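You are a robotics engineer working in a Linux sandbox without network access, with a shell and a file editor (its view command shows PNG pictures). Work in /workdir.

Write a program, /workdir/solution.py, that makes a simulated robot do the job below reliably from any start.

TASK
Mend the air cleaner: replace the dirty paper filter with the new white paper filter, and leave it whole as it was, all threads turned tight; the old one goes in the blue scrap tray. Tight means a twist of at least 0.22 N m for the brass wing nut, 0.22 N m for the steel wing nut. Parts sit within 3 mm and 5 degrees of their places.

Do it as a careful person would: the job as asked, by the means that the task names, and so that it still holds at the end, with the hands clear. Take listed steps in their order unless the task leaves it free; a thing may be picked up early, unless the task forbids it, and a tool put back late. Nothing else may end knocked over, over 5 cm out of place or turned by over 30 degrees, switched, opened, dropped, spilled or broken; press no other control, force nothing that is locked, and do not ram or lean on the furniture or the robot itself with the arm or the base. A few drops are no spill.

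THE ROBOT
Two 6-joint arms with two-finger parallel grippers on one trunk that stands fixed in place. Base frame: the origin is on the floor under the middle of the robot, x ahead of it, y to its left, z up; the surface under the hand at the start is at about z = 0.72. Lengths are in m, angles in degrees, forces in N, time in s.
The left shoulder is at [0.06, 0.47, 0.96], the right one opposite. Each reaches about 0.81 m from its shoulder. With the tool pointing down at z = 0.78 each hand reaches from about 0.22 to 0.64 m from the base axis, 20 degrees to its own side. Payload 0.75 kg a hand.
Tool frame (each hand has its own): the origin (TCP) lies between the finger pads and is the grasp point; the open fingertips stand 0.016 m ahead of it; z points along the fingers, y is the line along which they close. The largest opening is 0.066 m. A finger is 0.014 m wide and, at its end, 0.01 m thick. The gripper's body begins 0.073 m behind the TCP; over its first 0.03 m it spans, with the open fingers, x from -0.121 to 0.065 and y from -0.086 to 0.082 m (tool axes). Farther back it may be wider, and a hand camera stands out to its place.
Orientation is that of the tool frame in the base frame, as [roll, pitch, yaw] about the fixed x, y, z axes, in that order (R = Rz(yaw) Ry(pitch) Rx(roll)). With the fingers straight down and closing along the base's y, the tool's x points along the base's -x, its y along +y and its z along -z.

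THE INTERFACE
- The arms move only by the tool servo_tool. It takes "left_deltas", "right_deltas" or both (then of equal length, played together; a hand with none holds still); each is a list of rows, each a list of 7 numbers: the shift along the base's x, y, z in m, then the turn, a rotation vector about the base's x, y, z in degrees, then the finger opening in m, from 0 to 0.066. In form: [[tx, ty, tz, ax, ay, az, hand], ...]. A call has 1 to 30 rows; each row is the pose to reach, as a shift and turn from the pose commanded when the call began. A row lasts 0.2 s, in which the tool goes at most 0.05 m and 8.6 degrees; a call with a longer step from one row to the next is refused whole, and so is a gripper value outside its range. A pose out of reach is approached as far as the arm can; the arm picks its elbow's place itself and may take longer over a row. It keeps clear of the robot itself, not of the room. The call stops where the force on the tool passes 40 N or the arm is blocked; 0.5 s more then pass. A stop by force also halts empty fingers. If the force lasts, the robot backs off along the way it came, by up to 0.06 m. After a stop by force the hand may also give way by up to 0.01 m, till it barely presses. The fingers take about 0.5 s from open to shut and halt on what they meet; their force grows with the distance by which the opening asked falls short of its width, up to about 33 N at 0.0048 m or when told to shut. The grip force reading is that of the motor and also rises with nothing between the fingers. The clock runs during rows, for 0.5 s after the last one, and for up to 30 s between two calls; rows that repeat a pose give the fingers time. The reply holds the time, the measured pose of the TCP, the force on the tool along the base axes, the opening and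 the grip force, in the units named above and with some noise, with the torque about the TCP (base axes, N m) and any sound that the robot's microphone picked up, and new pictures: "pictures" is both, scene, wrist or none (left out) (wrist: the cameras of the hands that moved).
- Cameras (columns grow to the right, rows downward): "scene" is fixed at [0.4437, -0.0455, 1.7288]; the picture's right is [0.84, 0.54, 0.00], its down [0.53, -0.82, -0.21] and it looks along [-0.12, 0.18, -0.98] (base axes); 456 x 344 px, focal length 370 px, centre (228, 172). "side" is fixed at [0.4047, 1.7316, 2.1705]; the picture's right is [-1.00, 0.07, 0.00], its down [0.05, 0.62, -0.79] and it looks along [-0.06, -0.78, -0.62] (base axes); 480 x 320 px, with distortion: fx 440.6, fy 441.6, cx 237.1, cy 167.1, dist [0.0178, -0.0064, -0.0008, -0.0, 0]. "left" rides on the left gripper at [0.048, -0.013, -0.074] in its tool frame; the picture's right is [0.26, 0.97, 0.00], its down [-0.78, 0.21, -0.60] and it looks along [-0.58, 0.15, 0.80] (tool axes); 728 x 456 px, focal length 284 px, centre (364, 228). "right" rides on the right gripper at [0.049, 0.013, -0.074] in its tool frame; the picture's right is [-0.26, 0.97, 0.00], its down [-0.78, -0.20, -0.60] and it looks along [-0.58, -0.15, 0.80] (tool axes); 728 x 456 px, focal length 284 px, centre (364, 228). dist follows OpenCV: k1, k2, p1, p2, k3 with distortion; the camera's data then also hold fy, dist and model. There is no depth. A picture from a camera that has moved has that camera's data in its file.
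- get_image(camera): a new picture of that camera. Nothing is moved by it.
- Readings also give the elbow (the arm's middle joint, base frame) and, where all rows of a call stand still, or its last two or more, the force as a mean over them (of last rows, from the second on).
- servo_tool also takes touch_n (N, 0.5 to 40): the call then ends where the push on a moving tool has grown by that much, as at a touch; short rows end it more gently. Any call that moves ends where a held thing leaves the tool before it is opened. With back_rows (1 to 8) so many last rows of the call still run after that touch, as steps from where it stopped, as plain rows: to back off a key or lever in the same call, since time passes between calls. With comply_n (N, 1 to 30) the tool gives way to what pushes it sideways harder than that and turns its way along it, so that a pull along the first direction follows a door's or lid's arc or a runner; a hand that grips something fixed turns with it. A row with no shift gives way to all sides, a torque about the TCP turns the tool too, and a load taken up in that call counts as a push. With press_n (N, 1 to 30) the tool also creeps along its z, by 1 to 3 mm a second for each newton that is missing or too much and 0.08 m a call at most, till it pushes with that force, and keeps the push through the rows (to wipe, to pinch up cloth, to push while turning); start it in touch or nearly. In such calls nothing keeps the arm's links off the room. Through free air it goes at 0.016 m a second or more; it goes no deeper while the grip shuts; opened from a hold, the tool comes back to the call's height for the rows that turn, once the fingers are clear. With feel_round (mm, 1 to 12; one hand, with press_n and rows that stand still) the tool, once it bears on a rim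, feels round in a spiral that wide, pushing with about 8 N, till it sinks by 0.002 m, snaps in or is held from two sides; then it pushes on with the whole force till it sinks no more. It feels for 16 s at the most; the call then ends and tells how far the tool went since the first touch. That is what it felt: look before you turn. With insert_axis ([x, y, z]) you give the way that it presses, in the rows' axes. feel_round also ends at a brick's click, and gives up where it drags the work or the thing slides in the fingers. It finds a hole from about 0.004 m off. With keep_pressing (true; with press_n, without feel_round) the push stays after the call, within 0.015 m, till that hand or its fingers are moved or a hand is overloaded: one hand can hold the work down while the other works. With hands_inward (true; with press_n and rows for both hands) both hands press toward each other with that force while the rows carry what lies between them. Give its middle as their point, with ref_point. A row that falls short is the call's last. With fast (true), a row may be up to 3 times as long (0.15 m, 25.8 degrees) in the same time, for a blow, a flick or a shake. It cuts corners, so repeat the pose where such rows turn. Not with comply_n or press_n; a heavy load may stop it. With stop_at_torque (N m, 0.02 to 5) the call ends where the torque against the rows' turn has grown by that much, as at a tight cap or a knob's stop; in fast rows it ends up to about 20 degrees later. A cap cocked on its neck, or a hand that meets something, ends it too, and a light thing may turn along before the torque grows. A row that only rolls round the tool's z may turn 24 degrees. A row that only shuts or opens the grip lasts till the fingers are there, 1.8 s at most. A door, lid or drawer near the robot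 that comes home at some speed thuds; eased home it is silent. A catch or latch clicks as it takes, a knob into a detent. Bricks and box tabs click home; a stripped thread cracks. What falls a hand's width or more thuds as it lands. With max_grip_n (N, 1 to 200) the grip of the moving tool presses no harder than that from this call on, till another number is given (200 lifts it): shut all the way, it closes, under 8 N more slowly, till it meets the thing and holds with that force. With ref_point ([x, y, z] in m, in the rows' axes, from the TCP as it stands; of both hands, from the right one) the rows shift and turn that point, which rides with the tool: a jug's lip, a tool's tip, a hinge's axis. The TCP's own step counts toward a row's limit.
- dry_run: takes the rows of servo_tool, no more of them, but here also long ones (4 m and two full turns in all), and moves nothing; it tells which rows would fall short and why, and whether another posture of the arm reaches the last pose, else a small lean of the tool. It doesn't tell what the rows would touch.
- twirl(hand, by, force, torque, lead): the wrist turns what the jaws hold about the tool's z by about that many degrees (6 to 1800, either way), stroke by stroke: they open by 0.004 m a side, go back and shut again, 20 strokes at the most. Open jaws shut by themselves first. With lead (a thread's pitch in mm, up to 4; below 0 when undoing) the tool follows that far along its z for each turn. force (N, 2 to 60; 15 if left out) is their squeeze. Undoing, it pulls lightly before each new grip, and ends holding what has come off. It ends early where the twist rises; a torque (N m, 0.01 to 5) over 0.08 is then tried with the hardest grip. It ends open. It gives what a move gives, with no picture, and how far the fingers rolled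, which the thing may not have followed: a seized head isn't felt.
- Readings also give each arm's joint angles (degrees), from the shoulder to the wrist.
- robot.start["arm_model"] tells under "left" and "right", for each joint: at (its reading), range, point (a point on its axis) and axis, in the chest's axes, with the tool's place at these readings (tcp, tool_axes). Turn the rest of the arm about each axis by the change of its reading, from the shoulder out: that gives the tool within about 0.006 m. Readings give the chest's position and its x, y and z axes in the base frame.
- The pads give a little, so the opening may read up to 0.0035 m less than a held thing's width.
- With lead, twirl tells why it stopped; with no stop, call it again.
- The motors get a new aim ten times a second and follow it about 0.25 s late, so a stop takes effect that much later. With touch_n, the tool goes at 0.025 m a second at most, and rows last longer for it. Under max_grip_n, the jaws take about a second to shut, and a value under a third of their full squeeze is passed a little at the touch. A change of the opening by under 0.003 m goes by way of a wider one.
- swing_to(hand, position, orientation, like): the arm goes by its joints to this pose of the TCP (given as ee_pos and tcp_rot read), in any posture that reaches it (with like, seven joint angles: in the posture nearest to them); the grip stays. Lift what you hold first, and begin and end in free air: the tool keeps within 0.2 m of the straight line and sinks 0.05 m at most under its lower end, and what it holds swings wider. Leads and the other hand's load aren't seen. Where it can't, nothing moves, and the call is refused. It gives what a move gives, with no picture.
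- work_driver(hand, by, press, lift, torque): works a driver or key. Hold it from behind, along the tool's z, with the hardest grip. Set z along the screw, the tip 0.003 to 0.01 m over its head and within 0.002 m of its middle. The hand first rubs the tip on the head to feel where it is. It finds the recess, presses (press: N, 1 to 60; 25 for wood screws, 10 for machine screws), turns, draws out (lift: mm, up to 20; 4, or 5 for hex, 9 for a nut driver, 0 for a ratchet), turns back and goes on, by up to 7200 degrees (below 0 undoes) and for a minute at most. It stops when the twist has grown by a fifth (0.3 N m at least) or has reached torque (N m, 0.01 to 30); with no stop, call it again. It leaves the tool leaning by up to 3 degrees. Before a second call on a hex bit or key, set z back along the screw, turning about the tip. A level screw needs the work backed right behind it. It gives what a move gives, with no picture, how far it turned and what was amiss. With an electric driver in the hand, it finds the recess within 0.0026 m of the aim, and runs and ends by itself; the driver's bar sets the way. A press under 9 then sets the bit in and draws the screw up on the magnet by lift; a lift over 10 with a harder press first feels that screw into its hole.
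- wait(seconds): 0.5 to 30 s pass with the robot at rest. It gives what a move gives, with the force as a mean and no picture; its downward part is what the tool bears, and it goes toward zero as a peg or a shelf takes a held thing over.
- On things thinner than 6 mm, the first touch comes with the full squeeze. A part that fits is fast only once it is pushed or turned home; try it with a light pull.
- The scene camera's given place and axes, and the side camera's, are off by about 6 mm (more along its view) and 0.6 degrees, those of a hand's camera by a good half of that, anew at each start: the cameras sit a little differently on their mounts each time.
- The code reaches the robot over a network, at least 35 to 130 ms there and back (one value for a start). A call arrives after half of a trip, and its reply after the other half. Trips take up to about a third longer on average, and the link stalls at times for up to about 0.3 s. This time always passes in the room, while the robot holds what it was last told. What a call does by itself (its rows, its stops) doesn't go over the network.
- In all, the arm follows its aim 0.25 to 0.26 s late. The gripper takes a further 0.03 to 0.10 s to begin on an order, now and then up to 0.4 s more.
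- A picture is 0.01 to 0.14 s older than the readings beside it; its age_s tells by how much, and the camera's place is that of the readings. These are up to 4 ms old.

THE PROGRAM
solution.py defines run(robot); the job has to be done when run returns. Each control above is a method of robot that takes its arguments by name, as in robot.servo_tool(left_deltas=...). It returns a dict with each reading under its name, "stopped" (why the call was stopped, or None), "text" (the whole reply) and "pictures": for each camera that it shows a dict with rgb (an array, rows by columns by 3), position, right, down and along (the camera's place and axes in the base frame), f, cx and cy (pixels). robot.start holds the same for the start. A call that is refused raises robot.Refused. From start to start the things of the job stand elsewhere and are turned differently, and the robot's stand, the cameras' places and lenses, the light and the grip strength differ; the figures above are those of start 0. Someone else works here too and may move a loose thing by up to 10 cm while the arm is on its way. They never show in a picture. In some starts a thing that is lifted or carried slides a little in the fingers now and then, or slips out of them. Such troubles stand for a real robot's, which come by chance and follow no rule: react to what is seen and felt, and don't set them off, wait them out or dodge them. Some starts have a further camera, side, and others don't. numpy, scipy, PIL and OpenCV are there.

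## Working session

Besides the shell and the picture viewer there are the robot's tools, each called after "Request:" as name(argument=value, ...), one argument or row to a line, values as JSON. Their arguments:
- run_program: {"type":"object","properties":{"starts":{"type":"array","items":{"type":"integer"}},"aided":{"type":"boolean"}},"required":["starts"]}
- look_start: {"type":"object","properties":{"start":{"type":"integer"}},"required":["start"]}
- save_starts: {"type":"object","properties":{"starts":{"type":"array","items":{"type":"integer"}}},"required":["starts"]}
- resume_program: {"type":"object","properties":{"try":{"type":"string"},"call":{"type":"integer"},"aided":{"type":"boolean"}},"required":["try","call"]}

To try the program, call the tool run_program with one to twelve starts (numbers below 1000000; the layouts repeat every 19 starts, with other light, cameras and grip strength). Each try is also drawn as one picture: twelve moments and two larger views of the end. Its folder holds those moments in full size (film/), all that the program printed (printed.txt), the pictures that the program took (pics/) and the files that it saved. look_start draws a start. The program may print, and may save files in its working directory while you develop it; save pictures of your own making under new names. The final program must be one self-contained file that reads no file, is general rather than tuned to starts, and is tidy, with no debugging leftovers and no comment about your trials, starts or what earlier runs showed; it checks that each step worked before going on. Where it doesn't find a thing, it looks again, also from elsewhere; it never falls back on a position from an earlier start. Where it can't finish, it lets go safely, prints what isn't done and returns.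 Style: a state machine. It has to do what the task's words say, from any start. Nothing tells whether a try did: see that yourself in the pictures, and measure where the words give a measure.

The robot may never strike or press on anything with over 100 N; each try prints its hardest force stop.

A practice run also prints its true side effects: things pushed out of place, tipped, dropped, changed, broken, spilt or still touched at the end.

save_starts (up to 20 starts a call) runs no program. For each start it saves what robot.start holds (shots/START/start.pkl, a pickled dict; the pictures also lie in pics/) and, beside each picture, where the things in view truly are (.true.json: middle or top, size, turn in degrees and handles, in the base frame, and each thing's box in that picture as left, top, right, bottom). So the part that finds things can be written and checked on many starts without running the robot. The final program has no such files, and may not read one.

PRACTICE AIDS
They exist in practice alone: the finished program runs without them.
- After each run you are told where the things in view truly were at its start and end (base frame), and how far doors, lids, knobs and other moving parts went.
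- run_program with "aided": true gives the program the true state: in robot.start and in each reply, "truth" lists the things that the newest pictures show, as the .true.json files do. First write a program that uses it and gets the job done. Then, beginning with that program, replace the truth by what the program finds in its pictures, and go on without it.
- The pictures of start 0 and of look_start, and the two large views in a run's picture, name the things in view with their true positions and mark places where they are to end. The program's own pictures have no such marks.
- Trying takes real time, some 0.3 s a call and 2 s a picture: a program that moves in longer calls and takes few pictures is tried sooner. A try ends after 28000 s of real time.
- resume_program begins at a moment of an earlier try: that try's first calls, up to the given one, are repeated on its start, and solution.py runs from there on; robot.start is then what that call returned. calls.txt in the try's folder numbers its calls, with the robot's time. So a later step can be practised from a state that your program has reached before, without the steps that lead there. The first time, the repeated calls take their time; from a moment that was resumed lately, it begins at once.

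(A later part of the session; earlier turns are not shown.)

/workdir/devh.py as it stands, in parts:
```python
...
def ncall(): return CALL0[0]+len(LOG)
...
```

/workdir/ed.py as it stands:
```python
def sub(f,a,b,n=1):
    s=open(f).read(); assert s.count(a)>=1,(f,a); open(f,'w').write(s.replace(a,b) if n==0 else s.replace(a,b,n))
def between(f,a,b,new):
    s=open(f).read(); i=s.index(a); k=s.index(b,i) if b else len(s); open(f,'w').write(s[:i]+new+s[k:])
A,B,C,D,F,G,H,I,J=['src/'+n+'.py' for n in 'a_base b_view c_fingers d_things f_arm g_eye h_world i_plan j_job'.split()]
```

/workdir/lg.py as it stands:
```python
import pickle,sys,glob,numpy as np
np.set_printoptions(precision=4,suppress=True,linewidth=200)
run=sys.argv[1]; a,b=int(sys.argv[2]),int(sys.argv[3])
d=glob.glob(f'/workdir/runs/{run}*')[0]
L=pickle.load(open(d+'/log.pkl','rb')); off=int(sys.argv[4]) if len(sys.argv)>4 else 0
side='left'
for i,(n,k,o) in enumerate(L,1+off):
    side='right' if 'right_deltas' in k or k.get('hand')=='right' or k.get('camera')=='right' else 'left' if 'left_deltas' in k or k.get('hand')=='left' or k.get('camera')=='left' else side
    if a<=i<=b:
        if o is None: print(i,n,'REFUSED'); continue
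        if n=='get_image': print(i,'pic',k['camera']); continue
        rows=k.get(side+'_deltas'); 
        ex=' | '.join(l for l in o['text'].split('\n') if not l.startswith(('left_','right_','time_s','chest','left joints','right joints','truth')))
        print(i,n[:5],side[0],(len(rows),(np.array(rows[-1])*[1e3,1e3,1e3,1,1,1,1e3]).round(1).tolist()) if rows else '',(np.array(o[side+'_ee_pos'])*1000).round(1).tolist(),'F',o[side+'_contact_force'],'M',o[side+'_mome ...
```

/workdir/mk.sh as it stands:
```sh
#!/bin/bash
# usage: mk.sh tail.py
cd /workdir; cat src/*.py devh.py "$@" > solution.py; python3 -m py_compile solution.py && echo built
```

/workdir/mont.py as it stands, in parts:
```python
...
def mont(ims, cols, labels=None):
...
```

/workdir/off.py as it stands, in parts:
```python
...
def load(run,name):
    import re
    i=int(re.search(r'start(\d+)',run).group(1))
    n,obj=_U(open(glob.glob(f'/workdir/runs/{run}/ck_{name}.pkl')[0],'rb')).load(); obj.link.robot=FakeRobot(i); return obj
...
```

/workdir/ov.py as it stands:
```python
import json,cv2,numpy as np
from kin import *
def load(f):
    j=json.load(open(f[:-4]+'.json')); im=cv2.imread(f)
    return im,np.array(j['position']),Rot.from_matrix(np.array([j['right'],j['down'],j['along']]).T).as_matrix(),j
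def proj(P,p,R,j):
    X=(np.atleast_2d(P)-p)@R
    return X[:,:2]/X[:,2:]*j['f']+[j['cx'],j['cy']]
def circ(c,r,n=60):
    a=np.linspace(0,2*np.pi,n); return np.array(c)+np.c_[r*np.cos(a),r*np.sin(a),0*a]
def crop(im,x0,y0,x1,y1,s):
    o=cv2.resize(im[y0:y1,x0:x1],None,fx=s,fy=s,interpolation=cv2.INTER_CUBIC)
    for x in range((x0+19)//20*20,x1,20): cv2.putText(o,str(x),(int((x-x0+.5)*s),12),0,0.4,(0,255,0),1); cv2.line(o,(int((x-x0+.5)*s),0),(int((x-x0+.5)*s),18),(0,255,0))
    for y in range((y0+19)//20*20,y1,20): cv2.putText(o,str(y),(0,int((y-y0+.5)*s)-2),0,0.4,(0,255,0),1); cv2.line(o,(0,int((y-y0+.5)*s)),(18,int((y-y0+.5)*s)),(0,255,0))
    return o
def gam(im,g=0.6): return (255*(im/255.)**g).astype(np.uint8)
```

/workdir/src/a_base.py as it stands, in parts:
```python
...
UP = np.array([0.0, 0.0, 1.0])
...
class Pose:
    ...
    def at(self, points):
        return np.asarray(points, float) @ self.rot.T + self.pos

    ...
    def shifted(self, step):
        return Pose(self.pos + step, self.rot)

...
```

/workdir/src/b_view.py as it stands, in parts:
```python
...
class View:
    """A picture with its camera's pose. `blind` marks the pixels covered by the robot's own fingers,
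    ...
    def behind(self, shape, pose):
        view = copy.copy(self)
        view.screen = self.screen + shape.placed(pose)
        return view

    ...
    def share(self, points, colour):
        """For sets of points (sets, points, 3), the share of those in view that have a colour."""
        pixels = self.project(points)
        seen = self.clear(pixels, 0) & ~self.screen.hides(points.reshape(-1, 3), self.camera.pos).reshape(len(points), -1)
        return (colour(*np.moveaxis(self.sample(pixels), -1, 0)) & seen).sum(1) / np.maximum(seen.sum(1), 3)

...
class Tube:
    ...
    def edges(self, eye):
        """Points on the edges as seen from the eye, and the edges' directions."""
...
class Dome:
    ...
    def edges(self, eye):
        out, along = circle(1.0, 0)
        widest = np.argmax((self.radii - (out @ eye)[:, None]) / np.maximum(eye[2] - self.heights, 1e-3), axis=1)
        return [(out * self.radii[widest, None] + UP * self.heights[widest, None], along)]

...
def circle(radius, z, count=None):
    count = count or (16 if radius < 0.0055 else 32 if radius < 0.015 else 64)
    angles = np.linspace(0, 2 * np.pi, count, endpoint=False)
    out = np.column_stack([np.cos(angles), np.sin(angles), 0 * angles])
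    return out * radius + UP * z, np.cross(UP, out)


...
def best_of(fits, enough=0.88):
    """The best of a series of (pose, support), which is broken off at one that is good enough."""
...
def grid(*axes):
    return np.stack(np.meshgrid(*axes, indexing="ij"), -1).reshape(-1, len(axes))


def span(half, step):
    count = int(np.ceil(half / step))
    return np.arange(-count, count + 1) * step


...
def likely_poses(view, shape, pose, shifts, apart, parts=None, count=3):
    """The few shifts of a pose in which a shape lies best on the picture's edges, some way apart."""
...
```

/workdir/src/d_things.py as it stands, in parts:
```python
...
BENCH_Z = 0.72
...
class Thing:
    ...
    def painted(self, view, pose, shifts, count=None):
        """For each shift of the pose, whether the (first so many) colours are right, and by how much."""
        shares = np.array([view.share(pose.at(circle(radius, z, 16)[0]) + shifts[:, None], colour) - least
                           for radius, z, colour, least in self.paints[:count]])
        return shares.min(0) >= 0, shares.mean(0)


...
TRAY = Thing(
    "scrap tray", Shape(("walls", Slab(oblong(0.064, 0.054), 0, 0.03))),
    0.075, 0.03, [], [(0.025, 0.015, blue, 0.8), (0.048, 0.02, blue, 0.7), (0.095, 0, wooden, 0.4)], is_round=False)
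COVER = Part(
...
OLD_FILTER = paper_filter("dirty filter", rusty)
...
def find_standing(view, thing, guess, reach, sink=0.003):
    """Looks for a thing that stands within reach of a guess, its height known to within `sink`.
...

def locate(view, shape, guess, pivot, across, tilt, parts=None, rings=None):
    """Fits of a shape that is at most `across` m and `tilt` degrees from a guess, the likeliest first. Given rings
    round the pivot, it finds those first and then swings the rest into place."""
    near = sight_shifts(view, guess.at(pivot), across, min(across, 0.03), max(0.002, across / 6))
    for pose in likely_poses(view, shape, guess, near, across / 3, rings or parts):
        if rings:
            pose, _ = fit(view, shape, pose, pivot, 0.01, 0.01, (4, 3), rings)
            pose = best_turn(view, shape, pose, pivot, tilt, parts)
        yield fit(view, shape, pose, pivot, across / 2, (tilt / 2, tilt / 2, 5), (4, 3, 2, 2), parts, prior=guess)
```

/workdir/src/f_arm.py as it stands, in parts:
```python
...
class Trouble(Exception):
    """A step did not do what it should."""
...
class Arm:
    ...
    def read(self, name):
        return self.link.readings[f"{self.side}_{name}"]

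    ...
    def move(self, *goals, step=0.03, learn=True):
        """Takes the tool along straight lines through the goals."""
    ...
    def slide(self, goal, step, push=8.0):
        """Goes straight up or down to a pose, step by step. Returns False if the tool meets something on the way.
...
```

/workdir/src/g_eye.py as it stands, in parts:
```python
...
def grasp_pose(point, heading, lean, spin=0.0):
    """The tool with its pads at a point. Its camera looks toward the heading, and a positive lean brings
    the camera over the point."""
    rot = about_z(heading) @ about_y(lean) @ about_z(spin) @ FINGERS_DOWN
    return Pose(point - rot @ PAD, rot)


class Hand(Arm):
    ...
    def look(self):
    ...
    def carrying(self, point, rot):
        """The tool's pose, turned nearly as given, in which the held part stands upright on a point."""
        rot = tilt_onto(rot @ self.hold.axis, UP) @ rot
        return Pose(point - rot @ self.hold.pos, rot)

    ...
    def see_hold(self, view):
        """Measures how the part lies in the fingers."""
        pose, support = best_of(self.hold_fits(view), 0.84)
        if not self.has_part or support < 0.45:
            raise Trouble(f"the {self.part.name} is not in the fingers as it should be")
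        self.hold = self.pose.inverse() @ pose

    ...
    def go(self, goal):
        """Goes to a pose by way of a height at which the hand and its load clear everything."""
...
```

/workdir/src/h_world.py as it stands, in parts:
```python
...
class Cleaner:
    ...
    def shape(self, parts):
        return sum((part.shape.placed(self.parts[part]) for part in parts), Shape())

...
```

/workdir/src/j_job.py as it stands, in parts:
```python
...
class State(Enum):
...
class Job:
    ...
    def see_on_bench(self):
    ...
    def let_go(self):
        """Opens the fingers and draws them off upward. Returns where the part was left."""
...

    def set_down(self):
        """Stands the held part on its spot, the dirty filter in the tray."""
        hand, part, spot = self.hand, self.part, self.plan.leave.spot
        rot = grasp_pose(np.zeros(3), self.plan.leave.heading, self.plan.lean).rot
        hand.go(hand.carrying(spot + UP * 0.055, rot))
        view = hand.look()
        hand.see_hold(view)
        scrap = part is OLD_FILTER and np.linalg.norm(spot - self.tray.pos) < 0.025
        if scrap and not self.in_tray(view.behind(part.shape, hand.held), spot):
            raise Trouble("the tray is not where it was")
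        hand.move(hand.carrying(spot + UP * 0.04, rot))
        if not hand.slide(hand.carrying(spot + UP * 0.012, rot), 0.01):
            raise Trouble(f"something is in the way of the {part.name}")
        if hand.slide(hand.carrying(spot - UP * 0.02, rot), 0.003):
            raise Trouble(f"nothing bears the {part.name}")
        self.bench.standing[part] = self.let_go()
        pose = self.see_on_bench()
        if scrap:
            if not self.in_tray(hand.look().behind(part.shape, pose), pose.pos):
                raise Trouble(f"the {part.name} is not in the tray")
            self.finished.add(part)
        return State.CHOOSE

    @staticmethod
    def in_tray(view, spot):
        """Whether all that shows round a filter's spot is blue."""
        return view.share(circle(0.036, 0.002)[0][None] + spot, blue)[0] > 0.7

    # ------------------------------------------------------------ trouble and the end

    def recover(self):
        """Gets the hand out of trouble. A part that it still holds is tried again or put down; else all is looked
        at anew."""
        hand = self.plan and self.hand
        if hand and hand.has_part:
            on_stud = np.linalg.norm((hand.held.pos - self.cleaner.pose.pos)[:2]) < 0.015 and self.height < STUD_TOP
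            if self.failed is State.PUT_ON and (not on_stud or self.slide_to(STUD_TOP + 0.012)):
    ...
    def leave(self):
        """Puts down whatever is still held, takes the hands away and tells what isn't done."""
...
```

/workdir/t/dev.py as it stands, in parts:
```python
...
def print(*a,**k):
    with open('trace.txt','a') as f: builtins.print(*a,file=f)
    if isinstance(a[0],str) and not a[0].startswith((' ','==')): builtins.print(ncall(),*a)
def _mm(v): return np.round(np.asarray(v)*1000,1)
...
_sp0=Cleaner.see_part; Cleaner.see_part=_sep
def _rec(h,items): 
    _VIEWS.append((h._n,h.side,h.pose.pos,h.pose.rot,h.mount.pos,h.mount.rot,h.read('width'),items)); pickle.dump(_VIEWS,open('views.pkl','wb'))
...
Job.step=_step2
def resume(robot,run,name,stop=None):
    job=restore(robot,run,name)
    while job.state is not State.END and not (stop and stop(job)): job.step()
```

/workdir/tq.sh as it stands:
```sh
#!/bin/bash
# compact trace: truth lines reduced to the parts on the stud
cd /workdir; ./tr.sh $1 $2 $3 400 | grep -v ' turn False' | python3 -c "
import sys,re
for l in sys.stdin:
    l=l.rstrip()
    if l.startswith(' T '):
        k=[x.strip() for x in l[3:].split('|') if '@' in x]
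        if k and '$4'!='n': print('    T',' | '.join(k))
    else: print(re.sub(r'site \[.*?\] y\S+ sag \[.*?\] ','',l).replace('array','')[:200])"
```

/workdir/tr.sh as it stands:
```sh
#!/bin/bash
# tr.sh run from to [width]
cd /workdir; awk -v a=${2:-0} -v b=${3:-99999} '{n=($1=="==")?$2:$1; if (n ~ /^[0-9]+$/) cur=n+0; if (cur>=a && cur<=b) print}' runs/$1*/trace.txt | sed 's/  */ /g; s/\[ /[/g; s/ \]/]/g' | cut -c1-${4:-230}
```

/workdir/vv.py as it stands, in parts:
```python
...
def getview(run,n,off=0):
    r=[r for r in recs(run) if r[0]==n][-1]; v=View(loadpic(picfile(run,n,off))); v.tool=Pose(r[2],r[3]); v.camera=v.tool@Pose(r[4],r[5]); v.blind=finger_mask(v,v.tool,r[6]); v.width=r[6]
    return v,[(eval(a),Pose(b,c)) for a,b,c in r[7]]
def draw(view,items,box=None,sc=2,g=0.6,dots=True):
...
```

View /workdir/tmp/a.png

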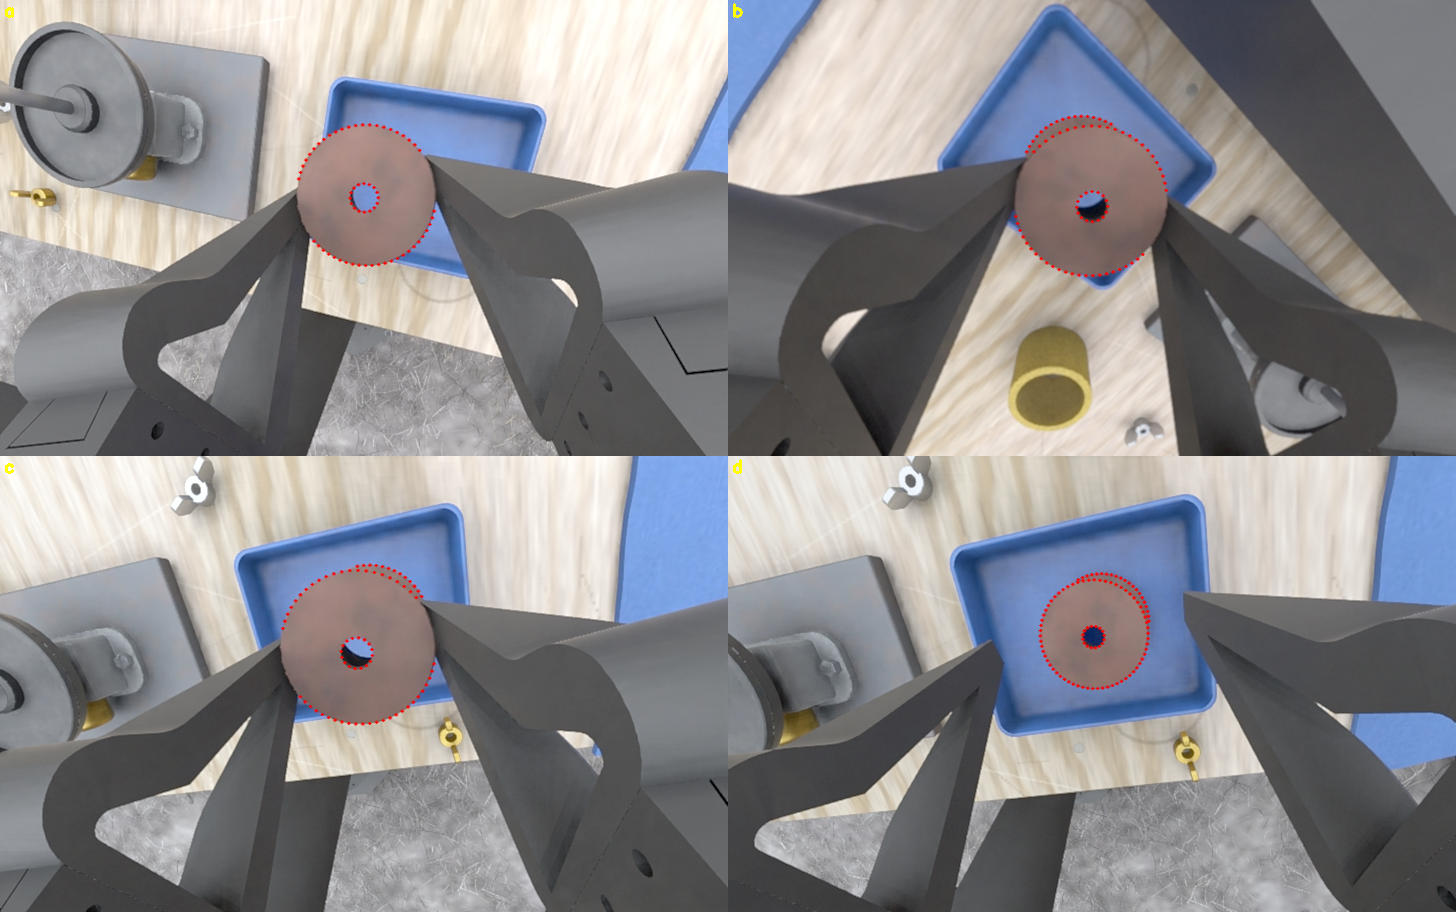

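```bash
cd /workdir && python3 - <<'EOF'
from ed import *
sub(D,"[(0.025, 0.015, blue, 0.8), (0.048, 0.02, blue, 0.7), (0.095, 0, wooden, 0.4)]","[(0.048, 0.025, blue, 0.8), (0.095, 0, wooden, 0.4)]")
between(J,'    def set_down(self):','    # ------------------------------------------------------------ trouble and the end','''    def set_down(self):
        """Stands the held part on its spot, the dirty filter in the tray."""
        hand, part, spot = self.hand, self.part, self.plan.leave.spot
        scrap = part is OLD_FILTER and np.linalg.norm(spot - self.tray.pos) < 0.025
        rot = grasp_pose(np.zeros(3), self.plan.leave.heading, self.plan.lean).rot
        hand.go(hand.carrying(spot + UP * 0.055, rot))
        view = hand.look()
        hand.see_hold(view)
        if scrap:
            tray = find_standing(view.behind(part.shape, hand.held), TRAY, self.tray, 0.03, 0.006)
            if tray is None:
                raise Trouble("the tray is not where it was")
            spot = spot + (tray.pos - self.tray.pos) * [1, 1, 0]
        hand.move(hand.carrying(spot + UP * 0.04, rot))
        if not hand.slide(hand.carrying(spot + UP * 0.012, rot), 0.01):
            raise Trouble(f"something is in the way of the {part.name}")
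        if hand.slide(hand.carrying(spot - UP * 0.02, rot), 0.003):
            raise Trouble(f"nothing bears the {part.name}")
        self.bench.standing[part] = self.let_go()
        pose = self.see_on_bench()
        if scrap:
            if hand.look().behind(part.shape, pose).share(pose.at(circle(0.036, 0.002)[0])[None], blue)[0] < 0.7:
                raise Trouble(f"the {part.name} is not in the tray")
            self.finished.add(part)
        return State.CHOOSE

''')
EOF
cat > trayt.py <<'EOF'
exec(open('/workdir/vv.py').read().split("if __name__")[0])
for run,n,k in [('029_start0',311,313),('029_start1',291,293),('029_start14',282,284)]:
    job=load(run,f'{n}_SET_DOWN'); v,items=getview(run,k); part,P=items[-1]; t=time.time()
    tr=find_standing(v.behind(part.shape,P),TRAY,job.tray,0.03,0.006)
    print(run,job.tray.pos,job.tray.yaw,tr and (tr.pos,tr.yaw),time.time()-t)
# survey pictures
import json
for i in list(range(19))+list(range(95,114)):
    try: st=pickle.load(open(f'shots/{i}/start.pkl','rb'))
    except Exception: continue
    v=View(st['pictures']['scene']); T=json.load(open(glob.glob(f'shots/{i}/pics/*scene.true.json')[0]))
    T=T if isinstance(T,list) else T['things']
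    tt=[t for t in T if 'tray' in t['name'] and 'scrap' in t['name']]; t=time.time()
    tr=find_standing(v,TRAY,Pose([0.4,0,BENCH_Z]),0.45,0.006)
    print(i,tt and tt[0]['centre'],tr and tr.pos,round(time.time()-t,1))
EOF
python3 trayt.py
```

```text
029_start0 [ 0.3961 -0.1416  0.72  ] -88.4917870305839 None 0.42075300216674805Traceback (most recent call last):
  File "/workdir/trayt.py", line 3, in <module>
    job=load(run,f'{n}_SET_DOWN'); v,items=getview(run,k); part,P=items[-1]; t=time.time()
  File "<string>", line 11, in load
IndexError: list index out of range
```

```bash
cd /workdir && ls runs/029_start1/*SET_DOWN*; cat > tmp/x.py <<'EOF'
exec(open('/workdir/vv.py').read().split("if __name__")[0])
job=load('029_start0','311_SET_DOWN'); v,items=getview('029_start0',313); part,P=items[-1]
_fit=fit; out=[]
def fit(*a,**k):
    r=_fit(*a,**k); out.append(r); return r
vb=v.behind(part.shape,P)
tr=find_standing(vb,TRAY,job.tray,0.03,0.006)
for p,s in out: print(p.pos,p.yaw,s,TRAY.painted(vb,p,np.zeros((1,3))))
cv2.imwrite('/workdir/tmp/a.png',mont([draw(v,[(TRAY,p),(part,P)],(200,0,650,330),1.5) for p,s in out[:4]] ,2,list('abcd')))
EOF
python3 tmp/x.py
```

```text
runs/029_start1/ck_110_SET_DOWN.pkl
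runs/029_start1/ck_166_SET_DOWN.pkl
runs/029_start1/ck_239_SET_DOWN.pkl
runs/029_start1/ck_290_SET_DOWN.pkl
runs/029_start1/ck_61_SET_DOWN.pkl
[ 0.4048 -0.1565  0.7076] -97.47801928429222 0.46153846153846156 (array([ True]), array([0.35]))
```

View /workdir/tmp/a.png

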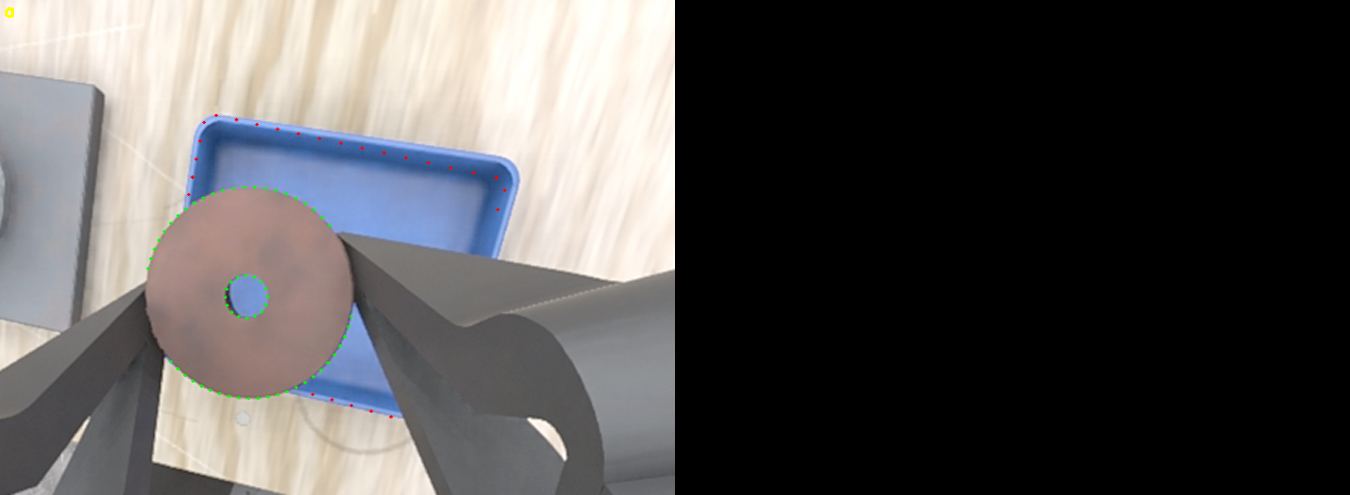

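```bash
cd /workdir && cat > tmp/x.py <<'EOF'
exec(open('/workdir/vv.py').read().split("if __name__")[0])
ims=[]
for run,n,k in [('029_start0',311,313),('029_start1',290,293),('029_start14',282,284)]:
    job=load(run,f'{n}_SET_DOWN'); v,items=getview(run,k); part,P=items[-1]; t=time.time()
    vb=v.behind(part.shape,P)
    shifts=grid(span(0.03,0.0015),span(0.03,0.0015),[0])
    fits=[fit(vb,TRAY.shape,p,UP*0.03,(0.01,0.01,0.003),(0.5,0.5,5),(8,5,3,2)) for p in likely_poses(vb,TRAY.shape,job.tray,shifts,0.004,count=6)]
    print(run,job.tray.pos,job.tray.yaw,[(p.pos,round(p.yaw),round(s,2)) for p,s in fits],time.time()-t)
    p=best_of(fits)[0]
    ims.append(draw(v,[(TRAY,p),(part,P)],(200,0,650,330),1))
cv2.imwrite('/workdir/tmp/a.png',mont(ims,3,list('abc')))
EOF
python3 tmp/x.py
```

```text
029_start0 [ 0.3961 -0.1416  0.72  ] -88.4917870305839 [(array([ 0.404 , -0.1626,  0.7174]), -92, 0.59), (array([ 0.4052, -0.1173,  0.7181]), -89, 0.25), (array([ 0.4074, -0.1182,  0.7158]), -92, 0.41), (array([ 0.4041, -0.1589,  0.7161]), -94, 0.82), (array([ 0.4041, -0.166 ,  0.7185]), -92, 0.73), (array([ 0.4047, -0.1498,  0.7188]), -92, 0.52)] 0.1715548038482666
029_start1 [ 0.2591 -0.0421  0.72  ] -88.94342852515486 [(array([ 0.2574, -0.0385,  0.7182]), -90, 0.83), (array([ 0.2647, -0.0385,  0.7182]), -90, 0.79), (array([ 0.2558, -0.0402,  0.7213]), -90, 0.91), (array([ 0.2572, -0.0317,  0.7173]), -90, 0.68), (array([ 0.2583, -0.0402,  0.7214]), -90, 0.86), (array([ 0.2549, -0.0385,  0.7181]), -90, 0.84)] 0.14136195182800293
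029_start14 [ 0.447  -0.2625  0.72  ] -88.89171435723934 [(array([ 0.4462, -0.2562,  0.7184]), -90, 0.87), (array([ 0.4462, -0.2538,  0.7181]), -90, 0.88), (array([ 0.4462, -0.2471,  0.7184]), -90, 0.69), (array([ 0.439 , -0.2568,  0.7187]), -89, 0.49), (array([ 0.4462, -0.2562,  0.7184]), -90, 0.88), (array([ 0.4462, -0.2696,  0.7181]), -90, 0.94)] 0.14277029037475586
```

View /workdir/tmp/a.png

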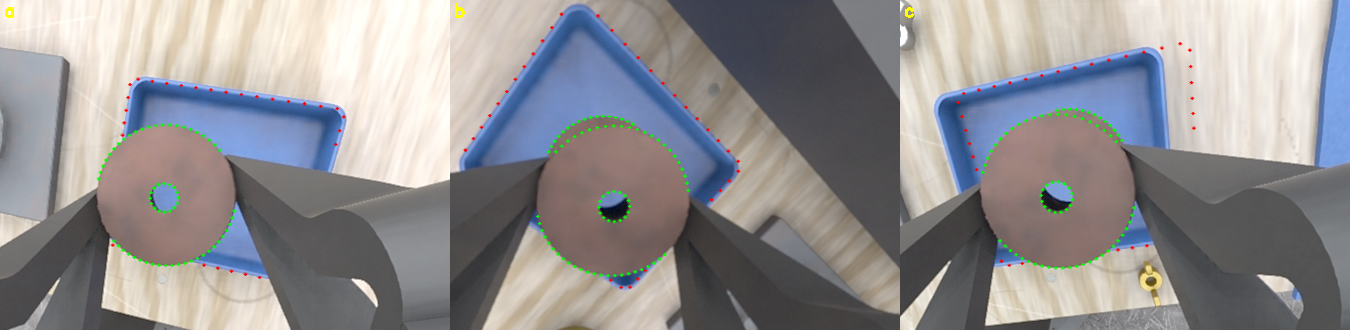

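```bash
cd /workdir && python3 - <<'EOF'
from ed import *
sub(D,"[(0.048, 0.025, blue, 0.8), (0.095, 0, wooden, 0.4)]","[(0.045, 0.02, blue, 0.75), (0.095, 0, wooden, 0.4)]")
sub(D,'''def locate(view''','''def find_tray(view, guess, reach):
    """Where the tray is within reach of a guess, told from where its blue ends; None if it isn't there."""
    shifts, rim = grid(span(reach, 0.002), span(reach, 0.002), [0]), TRAY.shape.edges(UP)[0]
    inside, outside = (view.share(guess.at(rim * [size, size, 1]) + shifts[:, None], blue) for size in (0.92, 1.12))
    scores = inside - outside
    return guess.shifted(shifts[scores > scores.max() - 0.03].mean(0)) if scores.max() > 0.6 else None


def locate(view''')
sub(J,"find_standing(view.behind(part.shape, hand.held), TRAY, self.tray, 0.03, 0.006)","find_tray(view.behind(part.shape, hand.held), self.tray, 0.03)")
EOF
cat > tmp/x.py <<'EOF'
exec(open('/workdir/vv.py').read().split("if __name__")[0])
ims=[]
for run,n,k in [('029_start0',311,313),('029_start1',290,293),('029_start14',282,284)]:
    job=load(run,f'{n}_SET_DOWN'); v,items=getview(run,k); part,P=items[-1]; t=time.time()
    vb=v.behind(part.shape,P)
    p=find_tray(vb,job.tray,0.03); print(p.pos,time.time()-t,[find_tray(vb,job.tray.shifted(s),0.03) and find_tray(vb,job.tray.shifted(s),0.03).pos for s in ([0.05,0,0],[0,0.05,0],[-0.06,0,0],[0,-0.07,0])])
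    ims.append(draw(v,[(TRAY,p),(part,P)],(200,0,650,330),1))
cv2.imwrite('/workdir/tmp/a.png',mont(ims,3,list('abc')))
EOF
python3 tmp/x.py; sed -i '/^for run,n,k/,/^# survey/d' trayt.py; python3 trayt.py
```

```text
[ 0.4041 -0.1616  0.72  ] 0.18708062171936035 [None, None, None, array([ 0.4037, -0.1864,  0.72  ])]
[ 0.2564 -0.0391  0.72  ] 0.12869572639465332 [None, None, None, None]
[ 0.4475 -0.2556  0.72  ] 0.12633252143859863 [array([ 0.508 , -0.2555,  0.72  ]), array([ 0.446 , -0.2388,  0.72  ]), None, None]
0 [0.4, -0.15, 0.735] [ 0.3922 -0.1526  0.7081] 0.4
1 [] [ 0.2577 -0.0554  0.7126] 0.7
2 [0.3, -0.1, 0.735] [ 0.3086 -0.103   0.701 ] 0.4
3 [0.3, -0.1, 0.735] [ 0.2858 -0.1084  0.7079] 0.5
4 [0.35, -0.15, 0.735] [ 0.3575 -0.1313  0.7081] 0.6
5 [0.35, -0.05, 0.735] [ 0.3525 -0.0466  0.7061] 0.8
6 [0.4, -0.25, 0.735] [ 0.3964 -0.2482  0.7012] 0.5
7 [0.35, -0.15, 0.735] [ 0.3377 -0.1528  0.7101] 0.4
8 [0.3, -0.1, 0.735] [ 0.3021 -0.0963  0.7059] 0.5
9 [0.4, -0.05, 0.735] [ 0.4161 -0.046   0.7034] 0.5
10 [0.3, -0.1, 0.735] [ 0.3085 -0.1087  0.7095] 0.4
11 [0.35, -0.15, 0.735] [ 0.3575 -0.153   0.7077] 0.4
12 [0.35, -0.15, 0.735] [ 0.3409 -0.1526  0.7082] 0.4
13 [] [ 0.5672 -0.1848  0.7051] 0.6
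14 [0.45, -0.25, 0.735] [ 0.461  -0.258   0.7073] 0.4
15 [0.45, -0.1, 0.735] [ 0.4478 -0.1019  0.7106] 0.5
16 [0.35, -0.15, 0.735] [ 0.3475 -0.1511  0.7051] 0.5
17 [0.4, -0.2, 0.735] [ 0.4011 -0.2148  0.7086] 0.4
18 [0.4, -0.25, 0.735] [ 0.3852 -0.2528  0.7065] 0.4
95 [0.4, -0.15, 0.735] [ 0.3947 -0.1476  0.7336] 0.6
96 [] [ 0.2462 -0.0409  0.7083] 0.7
97 [0.3, -0.1, 0.735] [ 0.314  -0.1058  0.7054] 1.0
98 [0.3, -0.1, 0.735] [ 0.3049 -0.0999  0.7131] 0.5
99 [0.35, -0.15, 0.735] [ 0.3595 -0.1628  0.7053] 0.5
100 [0.35, -0.05, 0.735] [ 0.351  -0.0493  0.711 ] 0.4
101 [0.4, -0.25, 0.735] [ 0.4055 -0.2614  0.7039] 0.4
102 [0.35, -0.15, 0.735] [ 0.3447 -0.1558  0.6976] 0.4
103 [0.3, -0.1, 0.735] [ 0.2961 -0.1066  0.6973] 0.5
104 [0.4, -0.05, 0.735] None 0.3
105 [0.3, -0.1, 0.735] [ 0.2938 -0.0935  0.7059] 0.5
106 [0.35, -0.15, 0.735] [ 0.3628 -0.1538  0.7037] 0.5
107 [0.35, -0.15, 0.735] None 1.3
108 [0.566, -0.212, 0.735] [ 0.5702 -0.2217  0.7057] 0.5
109 [0.45, -0.25, 0.735] [ 0.4452 -0.2423  0.7028] 0.5
110 [0.45, -0.1, 0.735] [ 0.4477 -0.0962  0.7019] 0.5
111 [0.35, -0.15, 0.735] None 0.6
112 [0.4, -0.2, 0.735] [ 0.4037 -0.2055  0.7122] 0.4
113 [0.4, -0.25, 0.735] [ 0.4011 -0.2463  0.7064] 0.6
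```

View /workdir/tmp/a.png

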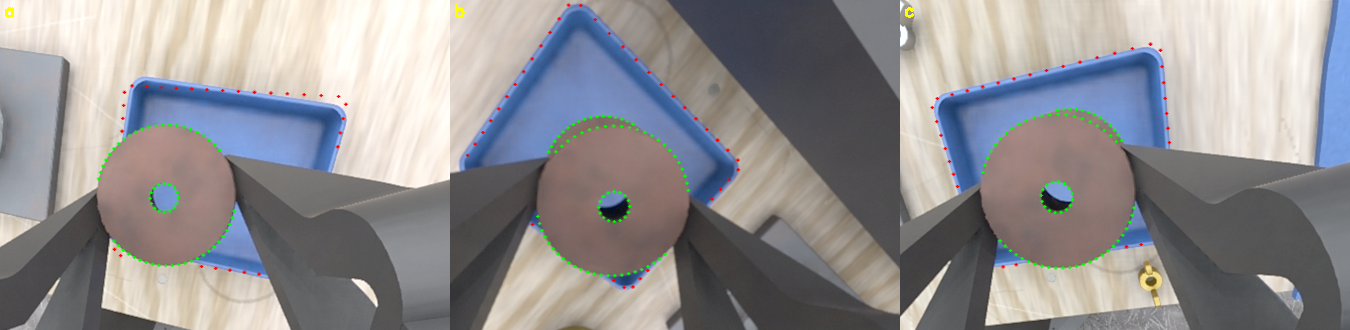

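```bash
cd /workdir && sed -i 's/if scores.max() > 0.6 else None/if scores.max() > 0.8 else None/' src/d_things.py && python3 tmp/x.py && python3 - <<'EOF'
from ed import *
sub('t/dev.py',"def _rec(h,items): ","def _rec(h,items): ")
s=open('t/dev.py').read()
s=s.replace("def resume(robot","""_ft=find_tray
def find_tray(*a):
    r=_ft(*a); print(f' {ncall()} tray',_mm(a[1].pos),r and _mm(r.pos)); return r
def resume(robot""")
open('t/dev.py','w').write(s)
EOF
./mk.sh t/dev.py
```

```text
[ 0.4041 -0.1616  0.72  ] 0.1789557933807373 [None, None, None, None]
[ 0.2564 -0.0391  0.72  ] 0.15717720985412598 [None, None, None, None]
[ 0.4475 -0.2556  0.72  ] 0.13922500610351562 [None, None, None, None]
built
```

Request:
run_program(
  starts=[32,33,25,36,34,28],
  aided=true,
)

```text
start 32: the program ran to its end; ended at 392 s after 241 calls; force stops 0; side effects: ac cover on the floor; picture: runs/030_start32/film.png
truly, at the start (base frame, m): white paper filter middle [0.363, 0.135, 0.75], turned 26.0 degrees; air cleaner cover middle [0.428, -0.067, 0.837], turned -45.0 degrees; steel wing nut middle [0.428, -0.067, 0.897], turned -45.0 degrees; scrap top [0.566, -0.212, 0.724], turned -45.0 degrees; air cleaner base middle [0.428, -0.067, 0.81], turned -45.0 degrees
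truly, at the end (base frame, m): white paper filter middle [0.363, 0.135, 0.75], turned 26.0 degrees; yellow foam sleeve middle [0.428, -0.067, 0.812], turned -45.0 degrees; brass wing nut middle [0.428, -0.067, 0.855], turned -45.0 degrees; air cleaner cover middle [0.506, -0.634, 0.051], turned -117.0 degrees; steel wing nut middle [0.306, 0.034, 0.729], turned 101.0 degrees; dirty paper filter middle [0.428, -0.067, 0.816], turned -45.0 degrees; scrap top [0.566, -0.212, 0.724], turned -45.0 degrees; combination pliers middle [0.249, 0.656, 0.719], turned -45.0 degrees; pliers jaw middle [0.238, 0.666, 0.72], turned to 0.0 degrees (shut 0.0, open 32.0); roll of black tape middle [0.332, 0.76, 0.723], turned -45.0 degrees
truly, parts that move: pliers jaw turns from 0 (shut) to 32 (open) degrees: 0 at the start, 0 to 0 on the way, 0 at the end
131 SET_DOWN: nothing bears the cover
148 SET_DOWN: nothing bears the cover
166 SET_DOWN: nothing bears the cover
183 SET_DOWN: nothing bears the cover
201 SET_DOWN: nothing bears the cover
218 SET_DOWN: nothing bears the cover
235 SET_DOWN: nothing bears the cover
241 not done: dirty filter, new filter, brass wing nut, foam sleeve, cover, steel wing nut

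start 33: the program ran to its end; ended at 1384 s after 836 calls; force stops 0; side effects: none; picture: runs/030_start33/film.png
truly, at the start (base frame, m): white paper filter middle [0.472, 0.217, 0.75], turned -150.0 degrees; air cleaner cover middle [0.455, -0.05, 0.837], turned -90.0 degrees; steel wing nut middle [0.455, -0.05, 0.897], turned -90.0 degrees; scrap top [0.45, -0.25, 0.724], turned -90.0 degrees; air cleaner base middle [0.455, -0.05, 0.81], turned -90.0 degrees; blue scrap tray middle [0.45, -0.25, 0.735], turned -90.0 degrees
truly, at the end (base frame, m): white paper filter middle [0.454, -0.049, 0.816], turned 162.0 degrees; yellow foam sleeve middle [0.452, -0.048, 0.812], turned -86.0 degrees; air cleaner cover middle [0.453, -0.05, 0.837], turned -90.0 degrees; steel wing nut middle [0.453, -0.049, 0.897], turned -17.0 degrees; dirty paper filter middle [0.452, -0.251, 0.754], turned -106.0 degrees; scrap top [0.45, -0.25, 0.724], turned -90.0 degrees; microfibre cloth middle [0.491, -0.571, 0.723]
322 PICK_UP: the new filter has been moved
380 PUT_ON: the new filter does not go down to its seat
542 TIGHTEN: the brass wing nut has slipped out of the fingers
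836 the air cleaner is mended

start 25: the program ran to its end; ended at 1237 s after 701 calls; force stops 0; side effects: none; picture: runs/030_start25/film.png
truly, at the start (base frame, m): white paper filter middle [0.361, 0.213, 0.75], turned -24.0 degrees; air cleaner cover middle [0.405, -0.05, 0.837], turned -90.0 degrees; steel wing nut middle [0.405, -0.05, 0.897], turned -90.0 degrees; scrap top [0.4, -0.25, 0.724], turned -90.0 degrees; blue scrap tray middle [0.4, -0.25, 0.735], turned -90.0 degrees; air cleaner base middle [0.405, -0.05, 0.81], turned -90.0 degrees; torch middle [0.645, -0.38, 0.742], turned -90.0 degrees
truly, at the end (base frame, m): white paper filter middle [0.406, -0.05, 0.816], turned -41.0 degrees; air cleaner cover middle [0.406, -0.049, 0.837], turned -89.0 degrees; steel wing nut middle [0.508, -0.137, 0.727], turned 79.0 degrees; dirty paper filter middle [0.401, -0.251, 0.754], turned -107.0 degrees; scrap top [0.401, -0.25, 0.724], turned -90.0 degrees; microfibre cloth middle [0.441, -0.571, 0.723]
75 SET_DOWN: the steel wing nut has slipped out of the fingers
446 TIGHTEN: the brass wing nut has slipped out of the fingers
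642 CHOOSE: no hand can take the steel wing nut to its next place
654 CHOOSE: no hand can take the steel wing nut to its next place
665 CHOOSE: no hand can take the steel wing nut to its next place
676 CHOOSE: no hand can take the steel wing nut to its next place
687 CHOOSE: no hand can take the steel wing nut to its next place
698 CHOOSE: no hand can take the steel wing nut to its next place
701 not done: steel wing nut

start 36: the program ran to its end; ended at 1334 s after 864 calls; force stops 0; side effects: none; picture: runs/030_start36/film.png
truly, at the start (base frame, m): white paper filter middle [0.339, 0.23, 0.75], turned -105.0 degrees; air cleaner cover middle [0.405, 0.0, 0.837], turned -90.0 degrees; steel wing nut middle [0.405, 0.0, 0.897], turned -90.0 degrees; scrap top [0.4, -0.2, 0.724], turned -90.0 degrees; blue scrap tray middle [0.4, -0.2, 0.735], turned -90.0 degrees; air cleaner base middle [0.405, 0.0, 0.81], turned -90.0 degrees
truly, at the end (base frame, m): white paper filter middle [0.407, -0.001, 0.816], turned -121.0 degrees; air cleaner cover middle [0.394, 0.008, 0.856], turned 20.0 degrees; steel wing nut middle [0.524, -0.103, 0.729], turned -147.0 degrees; dirty paper filter middle [0.403, -0.199, 0.754], turned 46.0 degrees; scrap top [0.401, -0.2, 0.724], turned -90.0 degrees; microfibre cloth middle [0.441, -0.521, 0.723]
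61 UNSCREW: the steel wing nut has slipped out of the fingers
636 PUT_ON: the cover does not go down to its seat
639 PUT_ON: the cleaner is not where it was
824 PUT_ON: the right arm stopped: stopped in row 2 (right hand): the held thing left the tool; the commanded pose is now the measured one
834 SURVEY: the cleaner is not where it was
843 SURVEY: the cleaner is not where it was
852 SURVEY: the cleaner is not where it was
861 SURVEY: the cleaner is not where it was
864 not done: cover, steel wing nut

start 34: the program did not end by itself; ended at 51 s after 18 calls; force stops 0; side effects: none; picture: runs/030_start34/film.png
truly, at the start (base frame, m): white paper filter middle [0.438, 0.326, 0.75], turned 83.0 degrees; air cleaner cover middle [0.455, 0.1, 0.837], turned -90.0 degrees; steel wing nut middle [0.455, 0.1, 0.897], turned -90.0 degrees; scrap top [0.45, -0.1, 0.724], turned -90.0 degrees; blue scrap tray middle [0.45, -0.1, 0.735], turned -90.0 degrees; air cleaner base middle [0.455, 0.1, 0.81], turned -90.0 degrees
truly, at the end (base frame, m): white paper filter middle [0.438, 0.326, 0.75], turned 83.0 degrees; air cleaner cover middle [0.455, 0.1, 0.837], turned -90.0 degrees; steel wing nut middle [0.455, 0.1, 0.897], turned -90.0 degrees; scrap top [0.45, -0.1, 0.724], turned -90.0 degrees; air cleaner base middle [0.455, 0.1, 0.81], turned -90.0 degrees; blue scrap tray middle [0.45, -0.1, 0.735], turned -90.0 degrees; microfibre cloth middle [0.49, -0.421, 0.723]

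start 28: the program ran to its end; ended at 1230 s after 695 calls; force stops 0; side effects: none; picture: runs/030_start28/film.png
truly, at the start (base frame, m): white paper filter middle [0.396, 0.347, 0.75], turned 94.0 degrees; air cleaner cover middle [0.405, 0.15, 0.837], turned -90.0 degrees; steel wing nut middle [0.405, 0.15, 0.897], turned -90.0 degrees; scrap top [0.4, -0.05, 0.724], turned -90.0 degrees; blue scrap tray middle [0.4, -0.05, 0.735], turned -90.0 degrees; air cleaner base middle [0.405, 0.15, 0.81], turned -90.0 degrees
truly, at the end (base frame, m): white paper filter middle [0.406, 0.149, 0.816], turned 68.0 degrees; yellow foam sleeve middle [0.406, 0.149, 0.812], turned -138.0 degrees; brass wing nut middle [0.406, 0.15, 0.855], turned -78.0 degrees; air cleaner cover middle [0.547, 0.178, 0.76], turned 127.0 degrees; steel wing nut middle [0.545, 0.128, 0.729], turned -162.0 degrees; dirty paper filter middle [0.4, -0.051, 0.754], turned -56.0 degrees; scrap top [0.401, -0.051, 0.724], turned -90.0 degrees; microfibre cloth middle [0.44, -0.371, 0.723]
493 PICK_UP: the foam sleeve has been moved
587 PUT_ON: the left arm stopped: stopped in row 7 (left hand): the held thing left the tool; the commanded pose is now the measured one
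606 PICK_UP: the cover is not where it was
623 PICK_UP: the cover is not where it was
640 PICK_UP: the cover has been moved
657 PICK_UP: the cover is not where it was
674 PICK_UP: the cover is not where it was
691 PICK_UP: the cover is not where it was
695 not done: cover, steel wing nut
```

```bash
cd /workdir; tail -12 runs/030_start34/printed.txt; cat runs/030_start34/trace.txt | cut -c1-200 | tail; echo; ./tq.sh 030_start32 86 150 n | cut -c1-200; python3 lg.py 030_start32 116 132 | cut -c1-150
```

```text
        T steel@[0 0] z168 t0 y-90.0 | cover@[0 0] z66 t0 | white [438 326] z0 t0 | base [0.455, 0.1] y-90.0
 12 seek scrap tray [444.2 -99.4 720. ] 0.73 0.53 0.62 0.54 0.39 0.36
 12 seek new filter [449.  328.6 720. ] 0.98
== 12 CHOOSE  sim 35 real 83
   plan left lean 0 take -44 None leave -56 [0.565 0.22  0.72 ]
== 12 GRASP steel wing nut sim 35 real 84
 14 inspect ok site [456.9  98.5 719.1] y-94.6 sag [-2.7 -0.3  0. ] cover[ 0.  -0.  66.8] steel[  0.4  -0.2 167.8]  0.92 0.88 c0.92 s0.9
        T steel@[0 0] z168 t0 y-90.0 | cover@[0 0] z66 t0 | white [438 326] z0 t0 | base [0.455, 0.1] y-90.0
 16 inspect ok site [456.4  98.6 719. ] y-95.1 sag [-2.8 -0.4  0. ] cover[-0.1 -0.  66.7] steel[ -0.    0.1 168.2]  0.93 0.98 c0.94 s0.85
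        T steel@[0 0] z168 t0 y-90.0 | cover@[0 0] z66 t0 | white [438 326] z0 t0 | base [0.455, 0.1] y-90.0

 87 inspect ok cover[-0.1 0.2 66.2] 0.92 0.98 c0.91
 87 trim 0 rounds left [0. 0.2 0.3]
 90 slide True off [0.4 0.2 0.1] F [1.5, 2.6, 4.6]
 90 trim 0 rounds left [0. 0.2 0.4]
 91 grip (0, 200.0) w 0.0379 f 33.4
== 92 LIFT_OFF cover sim 219 real 469
 93 inspect ok dirty[0. 0. 66.] brass[0. 0. 126.] foam [0. 0. 70.] HELD [-0.3 0.3 65.5] tilt [0.3 0.] hold [-34.9 -0.7 101.6] H0.91/1 0.98 0.98 d0.0! b0.0! f0.0!
 112 slide True off [-0.6 0.3 -1.8] F [0.7, 1.6, -6.6] h 191.2
 113 hold [-34.7 -0.5 101.5] ax [19.6 0.4] w 0.0379 H0.93/1 T cover@[1 -2] z192 t0 | base [0.428, -0.067] y-45.0
== 113 SET_DOWN cover sim 239 real 505
 116 hold [-34.5 -0.7 101.5] ax [19.5 0.4] w 0.0379 H0.94/1 T cover [478 -483] z59 t0 | base [0.428, -0.067] y-45.0
 120 slide True off [0.6 -0.9 0.2] F [2.1, 0.4, 3.0] h 14.9
 131 slide True off [0.9 -1.2 0.9] F [3.3, 0.7, 4.4] h -16.4
SET_DOWN: nothing bears the cover
== 131 RECOVER cover sim 259 real 540
== 131 SET_DOWN cover sim 259 real 540
 133 hold [-34.6 -0.7 101.6] ax [19.6 0.4] w 0.0379 H1.0/1 T cover [448 -574] z58 t0
 137 slide True off [1.4 0.1 1.] F [1.6, 0.3, 4.3] h 15.7
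 148 slide True off [1.1 -0. 0.5] F [1.9, -0.2, 3.8] h -16.8
SET_DOWN: nothing bears the cover
== 148 RECOVER cover sim 280 real 578
== 148 SET_DOWN cover sim 280 real 578
116 pic right
117 servo r (2, [-0.0, 2.0, -15.6, 0.0, 0.2, 0.3, 0.0]) [473.3, -484.1, 867.7] F [2.7, -1.0, 4.7] M -0.07 w 0.0379 32.8 t 245.7 
118 servo r (2, [0.0, -1.8, -9.2, 0.0, 0.0, -0.1, 0.0]) [473.9, -484.7, 858.4] F [2.1, 1.4, 5.1] M -0.07 w 0.0379 33.0 t 246.7 
119 servo r (2, [-0.0, 0.0, -9.5, 0.0, 0.0, -0.0, 0.0]) [473.6, -484.8, 849.0] F [1.5, 0.0, 4.3] M -0.05 w 0.0379 32.5 t 247.7 
120 servo r (2, [-0.0, 0.0, -9.5, 0.0, 0.0, -0.0, 0.0]) [473.7, -484.8, 839.4] F [2.1, 0.4, 3.0] M -0.13 w 0.0379 32.9 t 248.7 
121 servo r (2, [0.0, 0.0, -2.9, 0.0, -0.0, 0.0, 0.0]) [473.1, -485.0, 836.0] F [0.5, 0.0, 3.9] M -0.12 w 0.0379 33.4 t 249.6 
122 servo r (2, [0.0, 0.0, -2.9, 0.0, 0.0, -0.0, 0.0]) [473.4, -485.0, 833.6] F [-0.1, -0.2, 3.8] M -0.08 w 0.0379 32.8 t 250.6 
123 servo r (2, [0.0, 0.0, -2.9, 0.0, 0.0, -0.0, 0.0]) [473.7, -484.8, 830.5] F [1.2, -0.4, 3.8] M -0.1 w 0.0379 33.0 t 251.6 
124 servo r (2, [0.0, 0.0, -2.9, 0.0, 0.0, -0.0, 0.0]) [473.2, -485.1, 828.3] F [1.4, 0.2, 5.3] M -0.09 w 0.0379 32.2 t 252.6 
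125 servo r (2, [0.0, 0.0, -2.9, 0.0, 0.0, -0.0, 0.0]) [473.8, -484.9, 825.7] F [0.8, 0.3, 3.8] M -0.08 w 0.0379 33.0 t 253.6 
126 servo r (2, [0.0, 0.0, -2.9, 0.0, 0.0, -0.0, 0.0]) [473.9, -484.8, 822.7] F [2.5, 1.2, 3.2] M -0.12 w 0.0379 33.0 t 254.6 
127 servo r (2, [0.0, 0.0, -2.9, 0.0, 0.0, -0.0, 0.0]) [473.4, -485.2, 818.9] F [-0.2, 0.5, 4.0] M -0.05 w 0.0379 33.0 t 255.5 
128 servo r (2, [0.0, 0.0, -2.9, 0.0, 0.0, -0.0, 0.0]) [474.1, -485.1, 816.2] F [1.2, 0.1, 4.0] M -0.09 w 0.0379 33.0 t 256.5 
129 servo r (2, [0.0, 0.0, -2.9, 0.0, 0.0, -0.0, 0.0]) [474.5, -485.2, 813.8] F [1.9, -0.4, 4.5] M -0.09 w 0.0379 32.8 t 257.5 
130 servo r (2, [0.0, 0.0, -2.9, 0.0, 0.0, -0.0, 0.0]) [474.3, -485.0, 811.4] F [1.7, 0.9, 3.6] M -0.08 w 0.0379 32.7 t 258.5 
131 servo r (2, [0.0, 0.0, -2.9, 0.0, 0.0, -0.0, 0.0]) [474.0, -485.1, 808.1] F [3.3, 0.7, 4.4] M -0.07 w 0.0379 32.9 t 259.4 
132 servo r (20, [-30.2, -89.9, 74.9, -0.0, -0.0, -13.2, 0.0]) [444.2, -573.4, 882.8] F [1.4, -0.6, 4.0] M -0.06 w 0.0379 32.2 t 264.6 
```

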